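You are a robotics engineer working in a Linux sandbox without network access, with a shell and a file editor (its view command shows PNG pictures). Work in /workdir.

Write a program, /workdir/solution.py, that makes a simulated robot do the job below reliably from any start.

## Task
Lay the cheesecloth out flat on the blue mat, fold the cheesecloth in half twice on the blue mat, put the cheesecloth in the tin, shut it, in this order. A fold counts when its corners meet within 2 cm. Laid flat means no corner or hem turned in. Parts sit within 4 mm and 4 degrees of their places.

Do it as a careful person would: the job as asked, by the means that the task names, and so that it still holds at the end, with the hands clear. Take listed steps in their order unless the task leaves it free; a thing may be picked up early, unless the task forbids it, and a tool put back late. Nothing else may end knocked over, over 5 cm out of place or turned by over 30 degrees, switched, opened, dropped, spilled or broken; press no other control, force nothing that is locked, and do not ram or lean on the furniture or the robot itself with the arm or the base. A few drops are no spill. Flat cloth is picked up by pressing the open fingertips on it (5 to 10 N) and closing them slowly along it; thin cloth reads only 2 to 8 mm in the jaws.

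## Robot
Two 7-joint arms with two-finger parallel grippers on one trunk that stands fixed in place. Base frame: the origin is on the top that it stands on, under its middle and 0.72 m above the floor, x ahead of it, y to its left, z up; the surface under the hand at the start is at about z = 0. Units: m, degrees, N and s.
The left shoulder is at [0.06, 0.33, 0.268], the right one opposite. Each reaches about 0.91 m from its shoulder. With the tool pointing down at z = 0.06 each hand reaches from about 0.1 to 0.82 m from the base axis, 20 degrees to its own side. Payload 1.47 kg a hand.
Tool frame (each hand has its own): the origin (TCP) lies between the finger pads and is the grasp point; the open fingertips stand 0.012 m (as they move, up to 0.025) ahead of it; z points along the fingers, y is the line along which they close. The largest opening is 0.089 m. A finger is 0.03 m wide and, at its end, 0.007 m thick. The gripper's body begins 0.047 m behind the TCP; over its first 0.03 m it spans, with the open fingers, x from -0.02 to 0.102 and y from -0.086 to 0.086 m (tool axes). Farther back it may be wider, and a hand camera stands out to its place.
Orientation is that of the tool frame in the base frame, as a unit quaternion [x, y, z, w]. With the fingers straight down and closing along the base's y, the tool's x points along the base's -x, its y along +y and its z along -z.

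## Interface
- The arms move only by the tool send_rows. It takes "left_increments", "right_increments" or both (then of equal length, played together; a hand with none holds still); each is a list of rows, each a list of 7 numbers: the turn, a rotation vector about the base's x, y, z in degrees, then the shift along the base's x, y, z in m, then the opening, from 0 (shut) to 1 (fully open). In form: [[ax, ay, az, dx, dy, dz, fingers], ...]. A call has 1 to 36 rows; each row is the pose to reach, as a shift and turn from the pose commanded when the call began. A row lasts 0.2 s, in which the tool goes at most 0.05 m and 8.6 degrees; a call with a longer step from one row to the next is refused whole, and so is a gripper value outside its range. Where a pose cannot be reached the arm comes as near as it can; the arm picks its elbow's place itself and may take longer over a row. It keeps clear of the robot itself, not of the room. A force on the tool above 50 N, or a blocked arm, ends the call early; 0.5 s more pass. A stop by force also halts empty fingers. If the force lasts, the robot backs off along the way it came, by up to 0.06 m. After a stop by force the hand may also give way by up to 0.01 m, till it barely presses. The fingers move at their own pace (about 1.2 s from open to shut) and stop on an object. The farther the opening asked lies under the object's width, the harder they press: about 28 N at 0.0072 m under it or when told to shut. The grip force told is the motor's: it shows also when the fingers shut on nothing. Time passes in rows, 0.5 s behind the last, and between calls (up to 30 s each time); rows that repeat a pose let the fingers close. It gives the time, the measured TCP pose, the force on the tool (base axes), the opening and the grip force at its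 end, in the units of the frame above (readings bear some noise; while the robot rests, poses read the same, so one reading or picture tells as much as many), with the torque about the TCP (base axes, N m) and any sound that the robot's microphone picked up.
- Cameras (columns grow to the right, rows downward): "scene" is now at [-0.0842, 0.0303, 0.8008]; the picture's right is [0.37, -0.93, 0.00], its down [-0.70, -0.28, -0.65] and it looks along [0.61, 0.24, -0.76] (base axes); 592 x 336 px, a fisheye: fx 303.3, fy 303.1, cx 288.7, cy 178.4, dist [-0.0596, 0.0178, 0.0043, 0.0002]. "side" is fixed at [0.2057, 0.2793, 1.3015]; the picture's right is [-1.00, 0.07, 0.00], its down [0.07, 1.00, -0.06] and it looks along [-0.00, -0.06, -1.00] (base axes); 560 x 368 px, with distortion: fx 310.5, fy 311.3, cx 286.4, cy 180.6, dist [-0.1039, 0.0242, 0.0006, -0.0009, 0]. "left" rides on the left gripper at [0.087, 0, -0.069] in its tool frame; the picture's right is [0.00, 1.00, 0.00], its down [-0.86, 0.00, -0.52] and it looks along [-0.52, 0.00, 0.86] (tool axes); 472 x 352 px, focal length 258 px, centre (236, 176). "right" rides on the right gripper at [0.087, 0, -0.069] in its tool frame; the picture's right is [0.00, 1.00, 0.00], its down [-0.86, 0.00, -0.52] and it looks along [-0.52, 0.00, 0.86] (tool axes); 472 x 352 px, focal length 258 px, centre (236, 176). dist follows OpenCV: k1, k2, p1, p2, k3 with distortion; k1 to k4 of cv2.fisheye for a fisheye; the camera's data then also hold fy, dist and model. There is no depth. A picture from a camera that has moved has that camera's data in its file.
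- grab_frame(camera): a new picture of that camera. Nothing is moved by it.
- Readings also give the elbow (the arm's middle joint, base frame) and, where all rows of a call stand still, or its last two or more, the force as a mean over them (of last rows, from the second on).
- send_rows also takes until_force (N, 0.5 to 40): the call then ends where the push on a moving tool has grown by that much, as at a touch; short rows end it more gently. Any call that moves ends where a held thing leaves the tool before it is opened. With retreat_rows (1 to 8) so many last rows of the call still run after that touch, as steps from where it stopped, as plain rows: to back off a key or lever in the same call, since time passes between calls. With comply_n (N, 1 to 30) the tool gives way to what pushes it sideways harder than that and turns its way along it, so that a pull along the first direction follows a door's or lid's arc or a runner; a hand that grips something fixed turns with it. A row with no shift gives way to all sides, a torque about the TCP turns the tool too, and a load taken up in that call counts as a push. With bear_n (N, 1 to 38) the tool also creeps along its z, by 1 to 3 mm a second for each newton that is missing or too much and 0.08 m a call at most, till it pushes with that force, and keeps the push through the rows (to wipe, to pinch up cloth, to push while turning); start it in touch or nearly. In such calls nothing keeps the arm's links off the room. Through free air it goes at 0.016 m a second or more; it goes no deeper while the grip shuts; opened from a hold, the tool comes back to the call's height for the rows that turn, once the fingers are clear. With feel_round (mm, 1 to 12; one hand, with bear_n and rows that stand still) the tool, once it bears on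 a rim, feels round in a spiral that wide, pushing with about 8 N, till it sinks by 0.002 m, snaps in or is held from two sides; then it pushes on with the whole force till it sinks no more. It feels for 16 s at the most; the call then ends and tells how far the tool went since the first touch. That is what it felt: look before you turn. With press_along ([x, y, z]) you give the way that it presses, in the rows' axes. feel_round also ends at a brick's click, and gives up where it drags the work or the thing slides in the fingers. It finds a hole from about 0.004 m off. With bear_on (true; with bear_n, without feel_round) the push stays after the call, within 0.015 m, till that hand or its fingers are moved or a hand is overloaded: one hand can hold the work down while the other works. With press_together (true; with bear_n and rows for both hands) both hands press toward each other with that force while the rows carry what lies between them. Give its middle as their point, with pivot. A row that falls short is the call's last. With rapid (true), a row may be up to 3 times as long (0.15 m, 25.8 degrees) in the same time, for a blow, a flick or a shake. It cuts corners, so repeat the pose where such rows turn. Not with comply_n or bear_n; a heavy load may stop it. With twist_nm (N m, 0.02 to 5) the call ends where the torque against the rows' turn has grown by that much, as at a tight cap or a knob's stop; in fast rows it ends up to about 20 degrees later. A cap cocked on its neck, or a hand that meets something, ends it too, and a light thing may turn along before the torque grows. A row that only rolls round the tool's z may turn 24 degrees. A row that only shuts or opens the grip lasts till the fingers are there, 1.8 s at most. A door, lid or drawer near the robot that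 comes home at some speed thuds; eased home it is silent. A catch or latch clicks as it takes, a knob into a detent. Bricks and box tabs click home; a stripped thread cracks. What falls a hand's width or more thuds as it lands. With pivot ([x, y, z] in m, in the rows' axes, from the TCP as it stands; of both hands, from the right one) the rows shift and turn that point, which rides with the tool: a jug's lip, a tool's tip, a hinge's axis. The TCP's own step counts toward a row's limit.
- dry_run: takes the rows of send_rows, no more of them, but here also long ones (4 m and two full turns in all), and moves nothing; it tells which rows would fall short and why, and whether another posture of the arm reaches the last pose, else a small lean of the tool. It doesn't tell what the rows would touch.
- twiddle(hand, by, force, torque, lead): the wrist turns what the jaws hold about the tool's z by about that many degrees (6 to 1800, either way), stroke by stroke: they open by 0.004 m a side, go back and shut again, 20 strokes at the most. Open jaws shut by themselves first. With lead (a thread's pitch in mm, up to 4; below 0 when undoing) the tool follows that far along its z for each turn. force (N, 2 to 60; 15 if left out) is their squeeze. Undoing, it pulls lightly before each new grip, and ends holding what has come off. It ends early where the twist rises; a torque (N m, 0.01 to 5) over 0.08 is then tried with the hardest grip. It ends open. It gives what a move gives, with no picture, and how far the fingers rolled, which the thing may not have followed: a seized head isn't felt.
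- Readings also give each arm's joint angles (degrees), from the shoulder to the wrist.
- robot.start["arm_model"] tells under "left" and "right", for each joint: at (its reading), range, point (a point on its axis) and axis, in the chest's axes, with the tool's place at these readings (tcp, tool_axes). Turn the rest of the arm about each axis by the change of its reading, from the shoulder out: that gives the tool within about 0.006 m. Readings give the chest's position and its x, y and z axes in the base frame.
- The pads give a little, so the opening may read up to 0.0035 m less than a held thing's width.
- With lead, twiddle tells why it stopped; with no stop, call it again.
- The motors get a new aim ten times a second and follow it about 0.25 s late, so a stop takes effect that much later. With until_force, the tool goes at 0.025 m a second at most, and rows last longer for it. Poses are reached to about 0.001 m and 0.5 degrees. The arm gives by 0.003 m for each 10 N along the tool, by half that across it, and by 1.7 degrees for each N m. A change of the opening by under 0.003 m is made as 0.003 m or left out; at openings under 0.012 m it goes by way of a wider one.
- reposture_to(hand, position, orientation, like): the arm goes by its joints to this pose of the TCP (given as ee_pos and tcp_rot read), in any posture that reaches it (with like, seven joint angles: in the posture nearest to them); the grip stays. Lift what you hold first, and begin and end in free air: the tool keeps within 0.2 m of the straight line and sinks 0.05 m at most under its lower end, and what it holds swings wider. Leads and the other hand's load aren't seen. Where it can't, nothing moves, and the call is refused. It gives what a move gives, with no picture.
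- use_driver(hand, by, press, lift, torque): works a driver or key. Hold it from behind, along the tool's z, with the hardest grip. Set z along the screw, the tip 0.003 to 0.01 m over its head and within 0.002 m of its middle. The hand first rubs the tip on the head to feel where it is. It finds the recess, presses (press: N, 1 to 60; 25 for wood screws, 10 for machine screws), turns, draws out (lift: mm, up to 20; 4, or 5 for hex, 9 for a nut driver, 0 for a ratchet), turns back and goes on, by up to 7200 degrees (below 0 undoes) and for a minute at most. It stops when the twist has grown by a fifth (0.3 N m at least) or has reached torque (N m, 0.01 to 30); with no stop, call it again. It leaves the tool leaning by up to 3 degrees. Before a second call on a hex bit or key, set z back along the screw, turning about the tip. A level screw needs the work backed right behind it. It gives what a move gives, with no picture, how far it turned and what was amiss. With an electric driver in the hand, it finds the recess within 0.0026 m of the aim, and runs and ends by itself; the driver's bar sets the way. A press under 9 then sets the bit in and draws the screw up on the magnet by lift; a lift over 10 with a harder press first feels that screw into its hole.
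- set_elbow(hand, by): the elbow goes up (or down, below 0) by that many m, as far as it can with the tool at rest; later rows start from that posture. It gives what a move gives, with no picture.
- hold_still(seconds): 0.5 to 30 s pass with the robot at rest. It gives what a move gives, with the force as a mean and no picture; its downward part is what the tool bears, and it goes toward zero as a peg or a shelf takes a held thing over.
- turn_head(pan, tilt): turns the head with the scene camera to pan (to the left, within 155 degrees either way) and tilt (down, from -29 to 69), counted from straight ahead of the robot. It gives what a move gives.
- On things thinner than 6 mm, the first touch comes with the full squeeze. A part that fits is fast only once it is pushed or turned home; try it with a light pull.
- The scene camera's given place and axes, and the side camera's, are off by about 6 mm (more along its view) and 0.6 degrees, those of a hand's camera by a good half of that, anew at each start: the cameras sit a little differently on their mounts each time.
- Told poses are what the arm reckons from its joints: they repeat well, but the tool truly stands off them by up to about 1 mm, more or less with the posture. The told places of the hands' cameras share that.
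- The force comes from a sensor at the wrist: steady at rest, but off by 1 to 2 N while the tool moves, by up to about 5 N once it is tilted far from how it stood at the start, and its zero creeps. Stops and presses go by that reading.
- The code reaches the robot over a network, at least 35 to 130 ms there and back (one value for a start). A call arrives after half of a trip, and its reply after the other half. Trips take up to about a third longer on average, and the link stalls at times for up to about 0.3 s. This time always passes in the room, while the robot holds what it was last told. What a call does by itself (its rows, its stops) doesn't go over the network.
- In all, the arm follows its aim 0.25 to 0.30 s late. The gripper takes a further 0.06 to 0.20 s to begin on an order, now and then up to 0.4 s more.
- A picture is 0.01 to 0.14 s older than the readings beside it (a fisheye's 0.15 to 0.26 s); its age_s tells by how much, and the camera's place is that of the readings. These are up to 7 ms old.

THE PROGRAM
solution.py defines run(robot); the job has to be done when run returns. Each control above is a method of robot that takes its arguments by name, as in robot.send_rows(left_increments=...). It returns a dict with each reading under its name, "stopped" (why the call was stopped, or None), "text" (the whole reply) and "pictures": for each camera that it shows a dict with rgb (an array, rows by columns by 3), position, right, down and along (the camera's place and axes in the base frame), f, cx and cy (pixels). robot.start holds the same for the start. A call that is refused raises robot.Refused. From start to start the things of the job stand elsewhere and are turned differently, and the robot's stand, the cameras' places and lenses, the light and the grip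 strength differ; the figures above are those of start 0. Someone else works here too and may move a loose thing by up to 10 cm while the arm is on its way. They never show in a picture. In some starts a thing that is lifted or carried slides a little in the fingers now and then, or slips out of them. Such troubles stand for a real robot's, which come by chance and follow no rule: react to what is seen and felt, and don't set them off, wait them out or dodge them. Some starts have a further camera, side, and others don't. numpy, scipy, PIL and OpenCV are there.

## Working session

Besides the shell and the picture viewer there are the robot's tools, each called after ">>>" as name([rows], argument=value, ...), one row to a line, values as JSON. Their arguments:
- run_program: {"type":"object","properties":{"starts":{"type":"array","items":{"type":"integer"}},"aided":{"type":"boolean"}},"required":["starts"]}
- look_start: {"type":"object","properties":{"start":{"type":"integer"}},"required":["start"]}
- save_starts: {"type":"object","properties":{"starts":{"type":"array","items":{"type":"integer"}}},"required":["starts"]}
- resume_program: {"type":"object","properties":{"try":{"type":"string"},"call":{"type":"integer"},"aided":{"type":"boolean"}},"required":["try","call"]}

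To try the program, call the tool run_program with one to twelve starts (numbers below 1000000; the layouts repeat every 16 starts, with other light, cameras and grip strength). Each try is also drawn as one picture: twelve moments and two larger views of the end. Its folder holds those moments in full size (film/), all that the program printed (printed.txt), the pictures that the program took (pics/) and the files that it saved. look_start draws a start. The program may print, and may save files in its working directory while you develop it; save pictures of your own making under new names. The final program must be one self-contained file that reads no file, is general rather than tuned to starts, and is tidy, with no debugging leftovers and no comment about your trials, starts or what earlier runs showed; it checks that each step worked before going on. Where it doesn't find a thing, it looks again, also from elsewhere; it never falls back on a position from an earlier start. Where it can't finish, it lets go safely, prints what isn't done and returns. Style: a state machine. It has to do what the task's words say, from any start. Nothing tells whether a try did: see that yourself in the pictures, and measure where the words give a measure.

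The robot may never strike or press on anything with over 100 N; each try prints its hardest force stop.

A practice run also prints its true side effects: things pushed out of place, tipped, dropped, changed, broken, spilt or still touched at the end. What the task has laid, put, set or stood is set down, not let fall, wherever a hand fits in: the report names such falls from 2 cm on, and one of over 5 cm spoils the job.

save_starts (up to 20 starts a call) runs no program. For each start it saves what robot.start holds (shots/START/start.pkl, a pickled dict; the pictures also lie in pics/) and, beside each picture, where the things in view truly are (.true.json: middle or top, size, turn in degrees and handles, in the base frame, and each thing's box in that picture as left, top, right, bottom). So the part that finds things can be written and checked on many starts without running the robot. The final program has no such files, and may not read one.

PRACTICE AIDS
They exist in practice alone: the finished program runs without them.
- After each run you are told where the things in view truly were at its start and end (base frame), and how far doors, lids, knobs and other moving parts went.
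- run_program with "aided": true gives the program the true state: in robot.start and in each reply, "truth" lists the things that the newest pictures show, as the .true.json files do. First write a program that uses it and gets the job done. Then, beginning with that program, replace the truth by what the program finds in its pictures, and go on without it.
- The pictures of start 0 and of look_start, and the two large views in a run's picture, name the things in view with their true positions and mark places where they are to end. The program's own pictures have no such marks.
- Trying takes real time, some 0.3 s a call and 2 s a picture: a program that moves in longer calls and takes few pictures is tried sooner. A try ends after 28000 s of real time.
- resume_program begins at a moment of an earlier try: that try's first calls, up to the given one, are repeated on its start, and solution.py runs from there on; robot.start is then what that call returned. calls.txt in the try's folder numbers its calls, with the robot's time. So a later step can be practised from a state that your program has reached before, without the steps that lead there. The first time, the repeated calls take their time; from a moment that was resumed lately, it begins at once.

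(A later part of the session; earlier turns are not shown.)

```bash
cd /workdir; ls; ls src; cat build.sh; wc -l src/*.py
```

```text
build.sh
dev
pics
runs
shots
solution.py
src
src_011
src_018
src_020
src_029
start0
a_geo.py
b_body.py
c_see.py
d_job.py
x1.py
x10.py
x11.py
x2.py
x3.py
x4.py
x5.py
x6.py
x7.py
x8.py
x9.py
z_dev.py
z_exp.py
z_resume.py
cat src/a_geo.py src/b_body.py src/c_see.py src/d_job.py src/z_dev.py src/$1.py > solution.py
   154 src/a_geo.py
   197 src/b_body.py
   424 src/c_see.py
   614 src/d_job.py
    67 src/x1.py
    47 src/x10.py
    81 src/x11.py
   110 src/x2.py
    95 src/x3.py
     6 src/x4.py
    47 src/x5.py
    30 src/x6.py
     6 src/x7.py
    41 src/x8.py
    42 src/x9.py
    71 src/z_dev.py
     9 src/z_exp.py
    18 src/z_resume.py
  2059 total
```

```bash
cd /workdir; cat src/a_geo.py src/b_body.py
```

```text
"""Lays a cheesecloth flat on the mat, folds it twice, puts it in the tin and shuts the tin."""
import math
from dataclasses import dataclass, replace

import cv2
import numpy as np
from scipy import ndimage, optimize
from scipy.spatial.transform import Rotation

HANDS = ('left', 'right')
OTHER = {'left': 'right', 'right': 'left'}
SHOULDER = {'left': np.array([0.06, 0.33]), 'right': np.array([0.06, -0.33])}
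JAW = 0.0887                                # widest opening
TIPS = 0.025                                # from the TCP to the shut fingertips
EYE = np.array([0.087, 0.0, -0.069])        # the hand camera in the tool frame
MOUNT_PLAY = np.array([0.003, 0.003, 0.004, 0.006, 0.006, 0.006])     # how far off its mount may be, m and rad
HAND_BALLS = np.array([[0, -0.035, -0.06, 0.033], [0, 0.035, -0.06, 0.033], [0, 0, -0.11, 0.045], [0.075, 0, -0.08, 0.033],
                       [0.045, 0, -0.12, 0.025], [0, 0, -0.17, 0.043], [0, 0, -0.24, 0.048]])      # x, y, z, radius
UP = np.array([0.0, 0.0, 1.0])
FINGERS_DOWN = Rotation.from_quat([0, 1, 0, 0])

MAT_TOP = 0.003
CLOTH_SIDE = 0.298
TIN_SIDE, TIN_RIM = 0.216, 0.05
LID_SIDE, LID_TOP, LID_SHUT = 0.224, 0.019, 0.056       # its top on the table and on the tin


class Setback(Exception):
    """A step did not go as planned; the job looks again and goes on from what it sees."""


# ---------------------------------------------------------------- geometry

def unit(degrees):
    return np.array([math.cos(math.radians(degrees)), math.sin(math.radians(degrees))])


def heading(v):
    return math.degrees(math.atan2(v[1], v[0]))


def wrap(degrees, period=360):
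    return (degrees + period / 2) % period - period / 2


def length(v):
    return float(np.linalg.norm(v))


def direction(v):
    return v / length(v)


def cross(a, b):
    return a[..., 0] * b[..., 1] - a[..., 1] * b[..., 0]


def azimuth(hand, point):
    return heading(np.asarray(point)[:2] - SHOULDER[hand])


def relief(hand, point, way=None):
    """The lean that eases the arm: fingertips inward at a point near the shoulder, outward at a far one.
    With way, the lean keeps to that line."""
    outward = unit(azimuth(hand, point))
    if way is not None:
        outward = way * math.copysign(1, way @ outward)
    return outward if length(np.asarray(point)[:2] - SHOULDER[hand]) > 0.45 else -outward


def wrist_yaw(hand, point, yaw):
    """The same yaw, counted within the range that the wrist has at that point."""
    middle = azimuth(hand, point) - 180
    return middle + wrap(yaw - middle)


class Pose:
    """A tool pose. The jaws close along yaw + 90 and the camera stands toward yaw + 180.
    lean is a level vector that says where the fingertips point; its length is in degrees."""

    def __init__(self, pos, yaw, lean=(0, 0)):
        self.pos, self.yaw, self.lean = np.array(pos, float), float(yaw), np.array(lean, float)
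        self.rot = Rotation.from_rotvec([self.lean[1], -self.lean[0], 0], degrees=True) \
            * Rotation.from_euler('z', self.yaw, degrees=True) * FINGERS_DOWN

    @classmethod
    def placing(cls, tool_point, place, yaw, lean=(0, 0)):
        """The pose that brings a point of the tool to a place."""
        pose = cls(place, yaw, lean)
        return pose.moved(-pose.rot.apply(tool_point))

    @classmethod
    def tips_at(cls, place, yaw, lean=(0, 0)):
        return cls.placing([0, 0, TIPS], place, yaw, lean)

    @property
    def tips(self):
        return self.pos + self.rot.apply([0, 0, TIPS])

    def moved(self, shift):
        return Pose(self.pos + shift, self.yaw, self.lean)

    def toward(self, other, share):
        return Pose(self.pos + (other.pos - self.pos) * share, self.yaw + (other.yaw - self.yaw) * share,
                    self.lean + (other.lean - self.lean) * share)

    def angle_to(self, other):
        return math.degrees((other.rot * self.rot.inv()).magnitude())

    def room_to(self, other):
        """The space between two hands at these poses."""
        mine, theirs = (pose.pos + pose.rot.apply(HAND_BALLS[:, :3]) for pose in (self, other))
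        return (np.linalg.norm(mine[:, None] - theirs, axis=2) - HAND_BALLS[:, 3:] - HAND_BALLS[:, 3]).min()


class ArmModel:
    """Foresees the joint angles and the elbow's place, which the robot picks by itself."""

    def __init__(self, hand, model, chest):
        self.hand, self.zero = hand, np.radians(model['at'])
        self.points, self.tcp = np.array(model['point']) + chest, np.array(model['tcp']) + chest
        self.axes = np.array([direction(np.array(axis)) for axis in model['axis']])
        self.tool = np.array(model['tool_axes']).T

    def forward(self, joints):
        """The TCP, the tool's axes, and a point on and the axis of each joint."""
        turn, shift, points, axes = np.eye(3), np.zeros(3), [], []
        for point, axis, angle in zip(self.points, self.axes, joints - self.zero):
            points.append(turn @ point + shift)
            axes.append(turn @ axis)
            step = cv2.Rodrigues(axis * angle)[0]
            turn, shift = turn @ step, shift + turn @ (point - step @ point)
        return turn @ self.tcp + shift, turn @ self.tool, np.array(points), np.array(axes)

    def solve(self, joints, pose, steps, movable=1.0):
        """The joints (degrees) that reach the pose with the least change, the elbow, and what error is left."""
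        joints, goal = np.radians(joints), pose.rot.as_matrix()
        for _ in range(steps):
            tcp, tool, points, axes = self.forward(joints)
            error = np.r_[pose.pos - tcp, 0.3 * cv2.Rodrigues(goal @ tool.T)[0].ravel()]
            if length(error) < 5e-4:
                break
            jacobian = np.vstack([np.cross(axes, tcp - points).T, 0.3 * axes.T]) * movable
            change = jacobian.T @ np.linalg.solve(jacobian @ jacobian.T + 1e-5 * np.eye(6), error)
            joints = joints + change / max(1, length(change) / 0.6)
        return np.degrees(joints), points[3], length(error)

    def upright(self, pose):
        """The posture for a pose that has the elbow straight above the line from shoulder to wrist."""
        side = -1 if self.hand == 'left' else 1
        bearing = azimuth(self.hand, pose.pos - pose.rot.apply([0, 0, 0.25]))
        guess = [side * bearing, 0, 0, 120, 0, 60, -side * (pose.yaw - bearing + 180)]
        return self.solve(guess, pose, 14, np.array([1, 1, 0, 1, 1, 1, 1]))


# ---------------------------------------------------------------- the arms

class Body:
    """Moves the arms. It keeps them from stretching fully, winding up, or backing an elbow into the room."""
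    ROW = 0.2

    def __init__(self, robot):
        self.robot, self.now = robot, dict(robot.start)
        chest = np.array(robot.start['chest position'])
        self.model = {h: ArmModel(h, robot.start['arm_model'][h], chest) for h in HANDS}
        self.grip = {h: min(1.0, self.gap(h) / JAW) for h in HANDS}
        self.elbow_limit = -0.05

    def gap(self, hand):
        return self.now[hand + '_finger_gap']

    def joints(self, hand):
        return self.now[hand + '_joint angles']

    def pose(self, hand):
        pos, rot = np.array(self.now[hand + '_ee_pos']), Rotation.from_quat(self.now[hand + '_tcp_rot'])
        z = rot.apply([0, 0, 1])
        lean = unit(heading(z)) * math.degrees(math.atan2(length(z[:2]), -z[2]))
        yaw = heading((Rotation.from_rotvec([-lean[1], lean[0], 0], degrees=True) * rot).apply([-1, 0, 0]))
        wound = azimuth(hand, pos) - 180 + self.joints(hand)[6] * (1 if hand == 'left' else -1)
        return Pose(pos, wound + wrap(yaw - wound), lean)

    def call(self, control, **arguments):
        try:
            reply = getattr(self.robot, control)(**arguments)
        except self.robot.Refused as refusal:
            raise Setback(f'{control} was refused: {refusal}') from None
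        self.now.update(reply)
        return reply

    def picture(self, camera):
        return self.call('grab_frame', camera=camera)['pictures'][camera]

    def sound(self, posture, spare=0.0):
        """Whether a posture keeps within the limits; spare (0 to 1) asks for room beyond them."""
        joints, elbow, error = posture
        return (error < 0.004 and 20 + 30 * spare < joints[3] < 178 - 8 * spare and abs(joints[6]) < 174 - 4 * spare
                and elbow[0] > max(self.elbow_limit + 0.04, -0.04) * spare + self.elbow_limit * (1 - spare))

    def easy(self, hand, pose, spare=1.0):
        return (pose.pos + pose.rot.apply(EYE))[0] > self.elbow_limit and self.sound(self.model[hand].upright(pose), spare)

    def eased(self, hand, place, yaw, way=None, lean=(0, 0), spare=1.0):
        """The fingertips at a place, the tool leaning no more than the arm needs: along way, or else radially."""
        for more in range(0, 50, 5):
            pose = Pose.tips_at(place, yaw, lean + more * relief(hand, place, way))
            if self.easy(hand, pose, spare):
                return pose
        raise Setback(f'the {hand} hand does not reach {np.round(place, 2)}')

    def route(self, goals, speed, turn):
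        """Rows for each hand through its poses; the hands pass their poses together."""
        goals = {h: g if isinstance(g, list) else [g] for h, g in goals.items()}
        last, rows = {h: self.pose(h) for h in goals}, {h: [] for h in goals}
        for i in range(max(map(len, goals.values()))):
            ahead = {h: g[min(i, len(g) - 1)] for h, g in goals.items()}
            seconds = max(max(length(ahead[h].pos - last[h].pos) / speed,
                              math.hypot(ahead[h].yaw - last[h].yaw, length(ahead[h].lean - last[h].lean)) / turn)
                          for h in goals)
            count = max(1, math.ceil(seconds / self.ROW - 0.01))
            for h in goals:
                rows[h] += [last[h].toward(ahead[h], k / count) for k in range(1, count + 1)]
            last = ahead
        return rows

    def passable(self, hand, rows):
        joints = self.joints(hand)
        for pose in rows:
            posture = self.model[hand].solve(joints, pose, 4)
            joints = posture[0]
            if not self.sound(posture):
                return False
        return True

    def apart(self, rows):
        """Whether the hands keep clear of each other."""
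        here = {hand: self.pose(hand) for hand in HANDS}
        count = len(next(iter(rows.values())))
        least = min(0.025, here['left'].room_to(here['right']) - 0.002)
        return all(left.room_to(right) > least for left, right in zip(*(rows.get(h, [here[h]] * count) for h in HANDS)))

    def relieved(self, hand, rows):
        """The same path of the fingertips, the tool leaning by as much more as the arm needs to pass."""
        rise = np.minimum(1, 3 * np.arange(1, len(rows) + 1) / len(rows))
        for more in range(0, 35, 5):
            for shares in (np.minimum(rise, np.r_[rise[-2::-1], 0]), rise):
                leaning = [Pose.tips_at(pose.tips, pose.yaw, pose.lean + more * share * relief(hand, pose.tips))
                           for pose, share in zip(rows, shares)]
                if self.passable(hand, leaning):
                    return leaning
        return rows

    def play(self, rows, grips=None, **options):
        """Sends the rows, in as many calls as it takes. grips gives each hand's opening, one for all rows or one each."""
        count = len(next(iter(rows.values())))
        grips = {h: np.broadcast_to((grips or {}).get(h, self.grip[h]), count) for h in rows}
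        done = 0
        while done < count:
            starts = {h: self.pose(h) for h in rows}
            end = min(count, done + 36)
            end = next((i for i in range(done + 1, end) if any(abs(rows[h][i].yaw - starts[h].yaw) > 150 for h in rows)), end)
            increments = {h + '_increments': [[*(pose.rot * starts[h].rot.inv()).as_rotvec(degrees=True).tolist(),
                                               *(pose.pos - starts[h].pos).tolist(), float(grip)]
                                              for pose, grip in zip(rows[h][done:end], grips[h][done:end])] for h in rows}
            self.grip.update({h: float(grips[h][end - 1]) for h in rows})
            reply = self.call('send_rows', **increments, **options)
            if reply['stopped']:
                break
            done = end
        return reply

    def move(self, goals, speed=0.22, turn=38, grips=None, wait=0, may_lean=False, **options):
        """Moves the hands along straight lines. With a stop asked for in options, tells whether that stop came."""
        rows = self.route(goals, speed, turn)
        if may_lean:
            rows = self.route({h: self.relieved(h, poses) for h, poses in rows.items()}, min(0.24, 1.5 * speed), turn)
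        for hand, poses in rows.items():
            if not self.passable(hand, poses):
                raise Setback(f'the {hand} arm cannot go straight to {poses[-1].pos.round(2)}')
            poses += poses[-1:] * wait
        if not self.apart(rows):
            raise Setback('the hands would come too near each other')
        stopped = self.play(rows, grips, **options)['stopped']
        if stopped and not options:
            raise Setback(stopped)
        for hand, poses in rows.items():
            if not options and length(poses[-1].pos - self.pose(hand).pos) > 0.015:
                raise Setback(f'the {hand} hand fell short of {poses[-1].pos.round(2)}')
        return bool(stopped)

    def direct(self, hand, poses):
        """Whether the hand had best go through the poses in straight lines, rather than take a new posture."""
        here, rows = self.pose(hand), self.route({hand: poses}, 0.22, 38)
        return (length(poses[0].pos - here.pos) < 0.35 and abs(poses[0].yaw - here.yaw) < 65 and abs(self.joints(hand)[2]) < 25
                and self.passable(hand, rows[hand]) and self.apart(rows))

    def reposture(self, hand, pose):
        posture = self.model[hand].upright(pose)
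        if not self.sound(posture):
            raise Setback(f'the {hand} hand does not reach {pose.pos.round(2)}')
        self.call('reposture_to', hand=hand, position=pose.pos.tolist(), orientation=pose.rot.as_quat().tolist(),
                  like=posture[0].tolist())

    def go(self, hand, pose):
        """Takes an empty hand to a pose, from free air to free air, and opens it."""
        if self.direct(hand, [pose]):
            self.move({hand: pose}, grips={hand: 1.0})
            return
        self.reposture(hand, pose)
        if self.grip[hand] < 0.95:
            self.set_grips({hand: 1.0})

    def hover(self, poses, opening, height=0.05):
        """Brings empty hands to that height over their poses."""
        for hand, pose in poses.items():
            if not self.direct(hand, [pose.moved(height * UP), pose]):
                self.reposture(hand, self.eased(hand, pose.tips + (height + 0.04) * UP, pose.yaw))
        self.move({h: pose.moved(height * UP) for h, pose in poses.items()}, grips=dict.fromkeys(poses, opening))

    def withdraw(self, hands):
        """Lifts open hands clear, and away from their own arm's foot where they are close to it."""
        goals = {}
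        for hand in hands:
            here = self.pose(hand)
            away = np.r_[unit(azimuth(hand, here.tips)), 0] * max(0, 0.16 - length(here.tips[:2] - SHOULDER[hand]))
            goals[hand] = [here.moved(0.035 * UP + 0.3 * away), self.eased(hand, here.tips + 0.09 * UP + away, here.yaw)]
        self.move(goals, may_lean=True)

    def park(self, hand):
        pose = Pose.tips_at([0.38, 0.56, 0.2], -150) if hand == 'left' else Pose.tips_at([0.40, -0.42, 0.2], -180)
        if length(pose.pos - self.pose(hand).pos) > 0.02:
            self.go(hand, pose)

    def set_grips(self, grips):
        self.call('send_rows', **{h + '_increments': [[0] * 6 + [grip]] for h, grip in grips.items()})
        self.grip.update(grips)

    def view_pose(self, hand, point, height, yaws=None):
        """An easy pose from which the hand's camera, that high up, has the point in the part of its picture above the fingers."""
        here, options = self.pose(hand), []
        for yaw in yaws if yaws is not None else [here.yaw, *range(-360, 0, 45)]:
            yaw = wrist_yaw(hand, point, yaw)
            for lean in (15, 0, 30, -15):
                eye = np.r_[point[:2] - unit(yaw) * height * math.tan(math.radians(22 - lean)), height]
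                pose = Pose.placing(EYE, eye, yaw, -unit(yaw) * lean)
                options.append((abs(yaw - here.yaw) + 3 * abs(lean - 12) + 200 * length(pose.pos - here.pos), pose))
        for _, pose in sorted(options, key=lambda option: option[0]):
            if self.easy(hand, pose):
                return pose
        raise Setback(f'the {hand} camera cannot be brought over {np.round(point, 2)}')
```

```bash
cd /workdir; cat src/c_see.py
```

```text
# ---------------------------------------------------------------- seeing

CLOTH_BLUE, METAL_BLUE = 0.2, 0.36          # how much bluer than the wood they are


def project(camera, points):
    """Where points of the base frame fall in the picture of a hand's camera."""
    offset = np.asarray(points, float) - camera['position']
    depth = np.maximum(offset @ camera['along'], 1e-6)
    return np.stack([camera['cx'] - 0.5 + camera['f'] * (offset @ camera['right']) / depth,
                     camera['cy'] - 0.5 + camera['f'] * (offset @ camera['down']) / depth], -1)


def on_level(camera, pixels, level):
    """Where the rays through pixels meet a level."""
    rays = np.c_[(pixels + 0.5 - [camera['cx'], camera['cy']]) / camera['f'], np.ones(len(pixels))] \
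        @ np.array([camera['right'], camera['down'], camera['along']])
    eye = np.asarray(camera['position'])
    return eye[:2] + rays[:, :2] * ((level - eye[2]) / rays[:, 2])[:, None]


def remounted(camera, error):
    """The camera's data, corrected by a shift and a turn in its own axes."""
    axes = np.array([camera['right'], camera['down'], camera['along']]).T
    right, down, along = (axes @ Rotation.from_rotvec(error[3:]).as_matrix()).T
    return {**camera, 'position': camera['position'] + axes @ error[:3], 'right': right, 'down': down, 'along': along}


def blueness(rgb):
    """A measure of hue that shade does not change: least on wood, more on cloth and metal, most on the mat."""
    logs = np.log(cv2.GaussianBlur(rgb.astype(np.float32), (0, 0), 0.7) + 4)
    return logs[..., 2] - 0.5 * (logs[..., 0] + logs[..., 1])


def disc(radius):
    return cv2.getStructuringElement(cv2.MORPH_ELLIPSE, (2 * radius + 1, 2 * radius + 1))


def opened(mask, radius):
    return cv2.morphologyEx(mask.astype(np.uint8), cv2.MORPH_OPEN, disc(radius)) > 0


def grown(mask, radius):
    return cv2.dilate(mask.astype(np.uint8), disc(radius)) > 0


def largest(mask):
    labels, count = ndimage.label(mask)
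    return labels == 1 + np.bincount(labels.ravel())[1:].argmax() if count else mask


def unhidden(camera):
    """The pixels that show neither the hand's own fingers nor the feet of the arms and the head."""
    value = camera['rgb'].max(2)
    free = np.zeros(value.shape, np.uint8)
    free[2:-2, 2:-2] = 1
    dark = value < 0.42 * np.percentile(value, 75)
    dark[:205] = False
    labels, _ = ndimage.label(opened(dark, 2))
    free[grown(np.isin(labels, np.setdiff1d(labels[-12:], [0])), 4)] = 0
    ring = np.array([unit(a) for a in range(0, 360, 20)])
    posts = [(SHOULDER[h], radius, top) for h in HANDS for radius, top in ((0.066, 0.012), (0.05, 0.2))]
    for middle, radius, top in posts + [(np.array([-0.01, 0.0]), 0.075, 0.12)]:
        points = np.array([[*(middle + radius * d), z] for d in ring for z in (0, top)])
        points = points[(points - camera['position']) @ camera['along'] > 0.02]
        if len(points) > 2:
            cv2.fillConvexPoly(free, cv2.convexHull(project(camera, points).round().astype(np.int32)), 0)
    return free


class TopView:
    """A picture redrawn as from straight above on one level, in cells of 1 mm: rows run along x, columns along y.
    Its blueness is counted from that of the wood."""
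    CELL = 0.001

    def __init__(self, camera, wood, level, low, high, edge_x=np.inf):
        self.origin = np.array(low, float)
        self.x, self.y = np.meshgrid(*(np.arange(a, b, self.CELL) for a, b in zip(low, high)), indexing='ij')
        self.pixels = project(camera, np.stack([self.x, self.y, np.full_like(self.x, level)], -1)).astype(np.float32)
        eye = camera['position']
        on_table = eye[0] + (self.x - eye[0]) * eye[2] / (eye[2] - level) < edge_x
        self.seen = (self.warp(unhidden(camera).astype(np.float32)) > 0.99) & on_table
        blue = blueness(camera['rgb']) - wood
        glaring_cloth = (camera['rgb'][..., 0] > 244) & (blue < min(METAL_BLUE, -wood) - 0.03)
        self.blue = self.warp(np.where(glaring_cloth, np.minimum(blue, CLOTH_BLUE), blue))

    def warp(self, image):
        return cv2.remap(image, self.pixels[..., 0], self.pixels[..., 1], cv2.INTER_LINEAR)

    def place(self, cells):
        return self.origin + np.asarray(cells, float)[..., ::-1] * self.CELL

    def cell(self, places):
        return ((np.asarray(places) - self.origin) / self.CELL)[..., ::-1]

    def sample(self, image, places):
        cells = self.cell(places)
        return ndimage.map_coordinates(image.astype(np.float32), [cells[..., 1], cells[..., 0]], order=1)

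    def outline(self, mask):
        """The edge of a mask as points 1 mm apart, anticlockwise."""
        contours = cv2.findContours(mask.astype(np.uint8), cv2.RETR_EXTERNAL, cv2.CHAIN_APPROX_NONE)[0]
        points = ndimage.gaussian_filter1d(self.place(max(contours, key=len)[:, 0]), 1.2, axis=0, mode='wrap')
        if cross(points, np.roll(points, -1, 0)).sum() < 0:
            points = points[::-1]
        points = np.vstack([points, points[:1]])
        along = np.r_[0, np.cumsum(np.linalg.norm(np.diff(points, axis=0), axis=1))]
        steps = np.arange(0, along[-1], self.CELL)
        return np.stack([np.interp(steps, along, points[:, k]) for k in (0, 1)], 1)


@dataclass
class Box:
    """A rectangle seen from above; its length runs along its yaw."""
    middle: np.ndarray
    yaw: float
    length: float
    width: float
    top: float = 0.0

    def corner_toward(self, way):
        axes = unit(self.yaw) * self.length / 2, unit(self.yaw + 90) * self.width / 2
        return self.middle + sum(axis * np.sign(axis @ way) for axis in axes)


def blobs(view, mask):
    """The smallest box round each part of a mask."""
    for contour in cv2.findContours(mask.astype(np.uint8), cv2.RETR_EXTERNAL, cv2.CHAIN_APPROX_SIMPLE)[0]:
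        a, b, c, _ = view.place(cv2.boxPoints(cv2.minAreaRect(contour)))
        short, long = sorted((b - a, c - b), key=length)
        yield Box((a + c) / 2, heading(long), length(long), length(short))


def fit_line(points):
    middle = points.mean(0)
    way = np.linalg.svd(points - middle, full_matrices=False)[2][0]
    return middle, way if way @ (points[-1] - points[0]) > 0 else -way


def meet(a, b):
    return a[0] + a[1] * cross(b[0] - a[0], b[1]) / cross(a[1], b[1])


@dataclass
class Corner:
    """A corner of the cloth's outline. Its hems run from the tip; the second lies anticlockwise of the first."""
    tip: np.ndarray
    hems: tuple
    runs: tuple = (0.0, 0.0)        # how far each hem stays straight
    score: float = 0.0              # near 1 for a true corner that lies flat, less for the end of a fold

    @property
    def angle(self):
        return math.degrees(math.atan2(cross(*self.hems), self.hems[0] @ self.hems[1]))

    @property
    def out(self):
        return -direction(self.hems[0] + self.hems[1])


def straight_run(points):
    """How many of the points lie on a line from the first on."""
    count = 10
    while count < len(points):
        middle, way = fit_line(points[:count + 2])
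        if np.abs(cross(points[:count + 2] - middle, way)).max() > 0.0012 + 0.00002 * count:
            break
        count += 2 + count // 20
    return count


class Cloth:
    """The cloth in one view: its outline and the corners of that."""

    def __init__(self, view, mask):
        self.view, self.mask, self.edge = view, mask, view.outline(mask)
        self.area = mask.sum() * view.CELL ** 2
        self.middle = np.array([view.x[mask].mean(), view.y[mask].mean()])
        self.in_sight = view.sample(ndimage.distance_transform_edt(view.seen) * view.CELL, self.edge) > 0.005
        self.corners = sorted(self.find_corners(), key=lambda corner: -corner.score)

    @classmethod
    def find(cls, view, bluest=0.45):
        """The largest patch of the cloth's hue; bluest is where it ends against a bluer ground."""
        core = largest(opened((view.blue > 0.13) & (view.blue < 0.255) & view.seen, 4))
        if core.sum() < 2500:
            return None
        labels, _ = ndimage.label(opened((view.blue > 0.10) & (view.blue < bluest) & view.seen, 2) & grown(core, 12))
        return cls(view, ndimage.binary_fill_holes(labels == np.bincount(labels[core]).argmax()))

    def box(self):
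        return max(blobs(self.view, self.mask), key=lambda box: box.length)

    def rim(self, place, out):
        """Where the outline ends, going out along the line through a place."""
        ahead = self.edge[np.abs(cross(self.edge - place, out)) < 0.015]
        if not len(ahead):
            raise Setback('the cloth is not where it was')
        return place + out * ((ahead - place) @ out).max()

    def by_corner(self, place, end, side, inset):
        """On the end of the cloth that is at a place, the point that far in from one side."""
        return self.rim(self.rim(place - 0.03 * end, side) - inset * side, end)

    def tip_toward(self, way):
        return self.edge[np.argmax(self.edge @ way)]

    def find_corners(self):
        edge, count = self.edge, len(self.edge)
        before, after = edge - np.roll(edge, 9, 0), np.roll(edge, -9, 0) - edge
        bend = np.degrees(np.arctan2(cross(before, after), (before * after).sum(1)))
        for i in np.flatnonzero((bend > 38) & (bend == ndimage.maximum_filter1d(bend, 19, mode='wrap')) & self.in_sight):
            sides = [edge[(i + sign * np.arange(4, min(420, count // 2))) % count] for sign in (1, -1)]
            runs = [straight_run(side) for side in sides]
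            lines = [fit_line(side[:min(run, 36)]) for side, run in zip(sides, runs)]
            corner = Corner(edge[i], (lines[0][1], lines[1][1]), tuple((run + 4) * 0.001 for run in runs))
            if 25 < corner.angle < 140:
                corner.tip = meet(*lines)
                blunt = np.linalg.norm(edge - corner.tip, axis=1).min()
                corner.score = min(1, min(corner.runs) / 0.035) \
                    * math.exp(-((corner.angle - 90) / 18) ** 2 - (max(0, blunt - 0.0025) / 0.002) ** 2)
                yield corner

    def corner_toward(self, way, reach=0.025):
        """The best corner at the cloth's far end in a direction; where there is none, one made up at that end."""
        end = self.tip_toward(way)
        there = [c for c in self.corners if (end - c.tip) @ way < reach and c.score > 0.08]
        return there[0] if there else Corner(end, (unit(heading(way) + 135), unit(heading(way) - 135)))


def mat_rim(camera):
    """The pixels, to a fraction, at which the mat borders on the table, and the blueness of that wood."""
    blue, free = blueness(camera['rgb']), unhidden(camera) > 0
    core = largest(opened((blue > 0.28) & free, 2))
    around = grown(core, 10) & ~grown(core, 6) & free
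    if core.sum() < 4000 or not around.any():
        return np.zeros((0, 2)), 0.0
    wood = float(np.median(blue[around & (blue < np.percentile(blue[around], 15) + 0.09)]))
    mat = ndimage.binary_fill_holes((blue > (wood + np.median(blue[core])) / 2) & grown(core, 3))
    bare = (np.abs(blue - wood) < 0.1) & free
    rim = mat & grown(~mat, 1) & ~grown(opened(~(bare | grown(mat, 4)), 1) | ~free, 6)
    contrast = cv2.GaussianBlur(camera['rgb'][..., 2].astype(np.float32) - camera['rgb'][..., 0], (0, 0), 1.0)
    sides = [cv2.blur(contrast * m, (17, 17))[rim] / cv2.blur(m.astype(np.float32), (17, 17))[rim].clip(1e-3)
             for m in (~grown(~mat, 3), bare & ~grown(mat, 3))]
    slope = np.stack(np.gradient(contrast)[::-1], -1)[rim]
    steps = ((sides[0] + sides[1]) / 2 - contrast[rim]) / (slope ** 2).sum(1).clip(1.0)
    return np.argwhere(rim)[:, ::-1] + slope * steps[:, None], wood


def fit_mat(sightings, low, high):
    """From the mat's rim as one camera saw it from several sides: the mat's extent and the error of that camera's mount."""
    def misses(x):
        found = [x[4:] / MOUNT_PLAY]
        for camera, pixels in sightings:
            true = remounted(camera, x[4:])
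            gaps = []
            for side in range(4):
                facing = (true['position'][side % 2] - x[side]) * (1 if side > 1 else -1) > 0
                gaps.append(on_level(true, pixels[::3], 0.0 if facing else MAT_TOP)[:, side % 2] - x[side])
            found.append(np.take_along_axis(np.array(gaps), np.abs(gaps).argmin(0)[None], 0)[0] / 0.002)
        return np.concatenate(found)

    x = optimize.least_squares(misses, np.r_[low, high, np.zeros(6)], loss='cauchy', f_scale=2, x_scale=0.003).x
    return x[:2], x[2:4], x[4:]


def fit_metal(view, guess):
    """Fits a square to the outline of a metal thing against the wood; None unless most of its sides show."""
    square = guess
    for reach in (0.02, 0.007):
        offsets, points, sides = np.arange(reach, -reach, -0.0005), [], []
        for side in range(4):
            out, along = unit(square.yaw + 90 * side), unit(square.yaw + 90 * side + 90)
            for share in np.linspace(-0.42, 0.42, 25):
                line = square.middle + along * square.length * share + out * (square.length / 2 + offsets[:, None])
                blue, seen = view.sample(view.blue, line), view.sample(view.seen, line) > 0.99
                steps = np.flatnonzero((blue[:-1] < 0.15) & (blue[1:] >= 0.15))
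                steps = [i for i in steps if i >= 6 and seen[i - 6:i + 6].all() and blue[i - 6] < 0.08]
                if steps:
                    points.append(line[min(steps, key=lambda i: abs(offsets[i]))])
                    sides.append(side)
        if (np.bincount(sides, minlength=4) >= 6).sum() < 3:
            return None
        points, sides = np.array(points), np.array(sides)

        def misses(x):
            angles = np.radians(x[2] + 90 * sides)
            return ((points - x[:2]) * np.c_[np.cos(angles), np.sin(angles)]).sum(1) - x[3] / 2

        fit = optimize.least_squares(misses, [*square.middle, square.yaw, square.length], loss='cauchy', f_scale=0.001,
                                     x_scale=[1, 1, 500, 1])
        square = Box(fit.x[:2], fit.x[2], fit.x[3], fit.x[3])
    return square if (np.abs(fit.fun) < 0.002).sum() > 40 else None


class Scene:
    """Finds the things of the job with the hands' cameras."""

    def __init__(self, body):
        self.body = body
        self.mount = {hand: np.zeros(6) for hand in HANDS}
        self.wood = {}
        self.mat_low = self.mat_high = self.edge_x = None

    def camera(self, hand):
        return remounted(self.body.picture(hand), self.mount[hand])

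    def look(self, hand, point, height, yaws=None):
        self.body.go(hand, self.body.view_pose(hand, np.asarray(point, float), height, yaws))
        return self.camera(hand)

    def find_mat(self):
        for point in ((0.32, 0.15), (0.35, 0.28), (0.35, -0.05), (0.22, 0.12)):
            camera = self.look('right', point, 0.45, [-180, -135])
            rim, wood = mat_rim(camera)
            if len(rim) > 100:
                low, high = np.percentile(on_level(camera, rim, MAT_TOP), [1, 99], axis=0)
                if (high - low).min() > CLOTH_SIDE:
                    self.mat_low, self.mat_high = low, high
                    return camera, rim, wood
        raise Setback('the mat is not in sight')

    def calibrate(self, hand, first=None):
        """Looks at the mat from several sides, which tells how the camera truly sits on its hand."""
        self.mount[hand] = np.zeros(6)
        if first is None:
            camera = self.look(hand, (self.mat_low + self.mat_high) / 2 + [0.06, 0], 0.42, [-180])
            first = camera, *mat_rim(camera)
        sightings, self.wood[hand] = [first[:2]], first[2]
        corner = np.array([self.mat_high[0], self.mat_low[1]])
        for offset, yaw in (((-0.04, 0.03), -100), ((-0.02, 0.11), -180), ((-0.04, 0.03), -260)):
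            camera = self.look(hand, corner + offset, 0.21, [yaw])
            sightings.append((camera, mat_rim(camera)[0]))
        if min(len(rim) for _, rim in sightings) < 60:
            raise Setback('the rim of the mat is not in sight')
        low, high, error = fit_mat(sightings, self.mat_low, self.mat_high)
        if np.abs(error / MOUNT_PLAY).max() > 5:
            raise Setback('the pictures of the mat do not agree')
        self.mount[hand] = error
        return low, high

    def find_table_edge(self, camera):
        view = TopView(camera, self.wood['right'], 0.0, [self.mat_high[0] + 0.008, self.mat_low[1]], self.mat_high + [0.1, 0])
        wooden = ((np.abs(view.blue) < 0.1) & view.seen).sum(1) > 0.5 * view.seen.sum(1)
        self.edge_x = view.x[np.argmin(np.r_[wooden[:-1], False]), 0]

    def view(self, hand, camera, level, low, high):
        return TopView(camera, self.wood[hand], level, low, high, self.edge_x - 0.002)

    def cloth(self, hand, camera, level=MAT_TOP + 0.001):
        """The cloth, if it shows on the mat or to the right of it."""
        return Cloth.find(self.view(hand, camera, level, (0.0, self.mat_low[1] - 0.42), (self.edge_x, self.mat_high[1] + 0.03)))

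    def cloth_in_tin(self, camera, tin):
        return Cloth.find(self.view('left', camera, 0.014, tin.middle - 0.25, tin.middle + 0.25), 0.26)

    def shelf_view(self, camera, level):
        """The table to the left of the mat."""
        return self.view('left', camera, level, (-0.25, self.mat_high[1] - 0.2), (self.edge_x, self.mat_high[1] + 0.55))

    def search(self, name, points, spot):
        """Looks over the points in turn till spot finds a thing, then measures it from straight above."""
        for point in points:
            for _ in range(3):
                try:
                    camera = self.look('left', point, 0.38, [-90, -135, -180, -45, -225])
                except Setback:
                    break
                rough, exact = spot(camera)
                if rough is None:
                    break
                if exact is not None and length(exact.middle - point) < 0.04:
                    return exact
                point = (exact or rough).middle
        raise Setback(f'the {name} is not in sight')

    def spot_tin(self, camera):
        view = self.shelf_view(camera, TIN_RIM)
        metal = ndimage.binary_fill_holes((view.blue > 0.15) & view.seen)
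        bars = [bar.middle for bar in self.bars(view)]
        boxes = [box for box in blobs(view, opened(metal & ~grown(view.blue > 0.55, 3), 6))
                 if 0.1 < box.width and box.length < 0.26 and all(length(bar - box.middle) > 0.1 for bar in bars)]
        if not boxes:
            return None, None
        rough = max(boxes, key=lambda box: box.width)
        return rough, self.measure_tin(view, rough)

    @staticmethod
    def measure_tin(view, rough):
        tin = fit_metal(view, Box(rough.middle, wrap(rough.yaw, 90), TIN_SIDE, TIN_SIDE))
        return tin if tin and abs(tin.length - TIN_SIDE) < 0.007 else None

    @staticmethod
    def bars(view):
        """Blue patches as small as the lid's handle."""
        return [box for box in blobs(view, opened((view.blue > 0.6) & view.seen, 2))
                if 0.06 < box.length < 0.11 and 0.008 < box.width < 0.04]

    def spot_lid(self, camera):
        """The lid, with its yaw along its handle; its height follows from how large it looks."""
        bars = self.bars(self.shelf_view(camera, LID_TOP + 0.012))
        if not bars:
            return None, None
        for level in (LID_TOP, LID_SHUT):
            bar = (self.bars(self.shelf_view(camera, level + 0.012)) or bars)[0]
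            lid = fit_metal(self.shelf_view(camera, level), Box(bar.middle, bar.yaw, LID_SIDE, LID_SIDE))
            if lid:
                eye, scale = camera['position'], (LID_SIDE + 0.001) / lid.length
                top = eye[2] + (level - eye[2]) * scale
                if abs(top - level) < 0.02:
                    return bar, Box(eye[:2] + (lid.middle - eye[:2]) * scale, lid.yaw, LID_SIDE, LID_SIDE, top)
        return bars[0], None

    def beside_mat(self, *offsets):
        return [np.array([self.mat_high[0], self.mat_high[1]]) + offset for offset in offsets]

    def find_tin(self, last=None):
        points = self.beside_mat((-0.12, 0.15), (-0.15, 0.3), (-0.3, 0.22))
        return self.search('tin', ([last.middle] if last else []) + points, self.spot_tin)

    def find_lid(self, last=None):
        points = self.beside_mat((-0.42, 0.22), (-0.3, 0.32), (-0.12, 0.15), (-0.1, 0.32), (-0.15, -0.05))
        return self.search('lid', ([last.middle] if last else []) + points, self.spot_lid)
```

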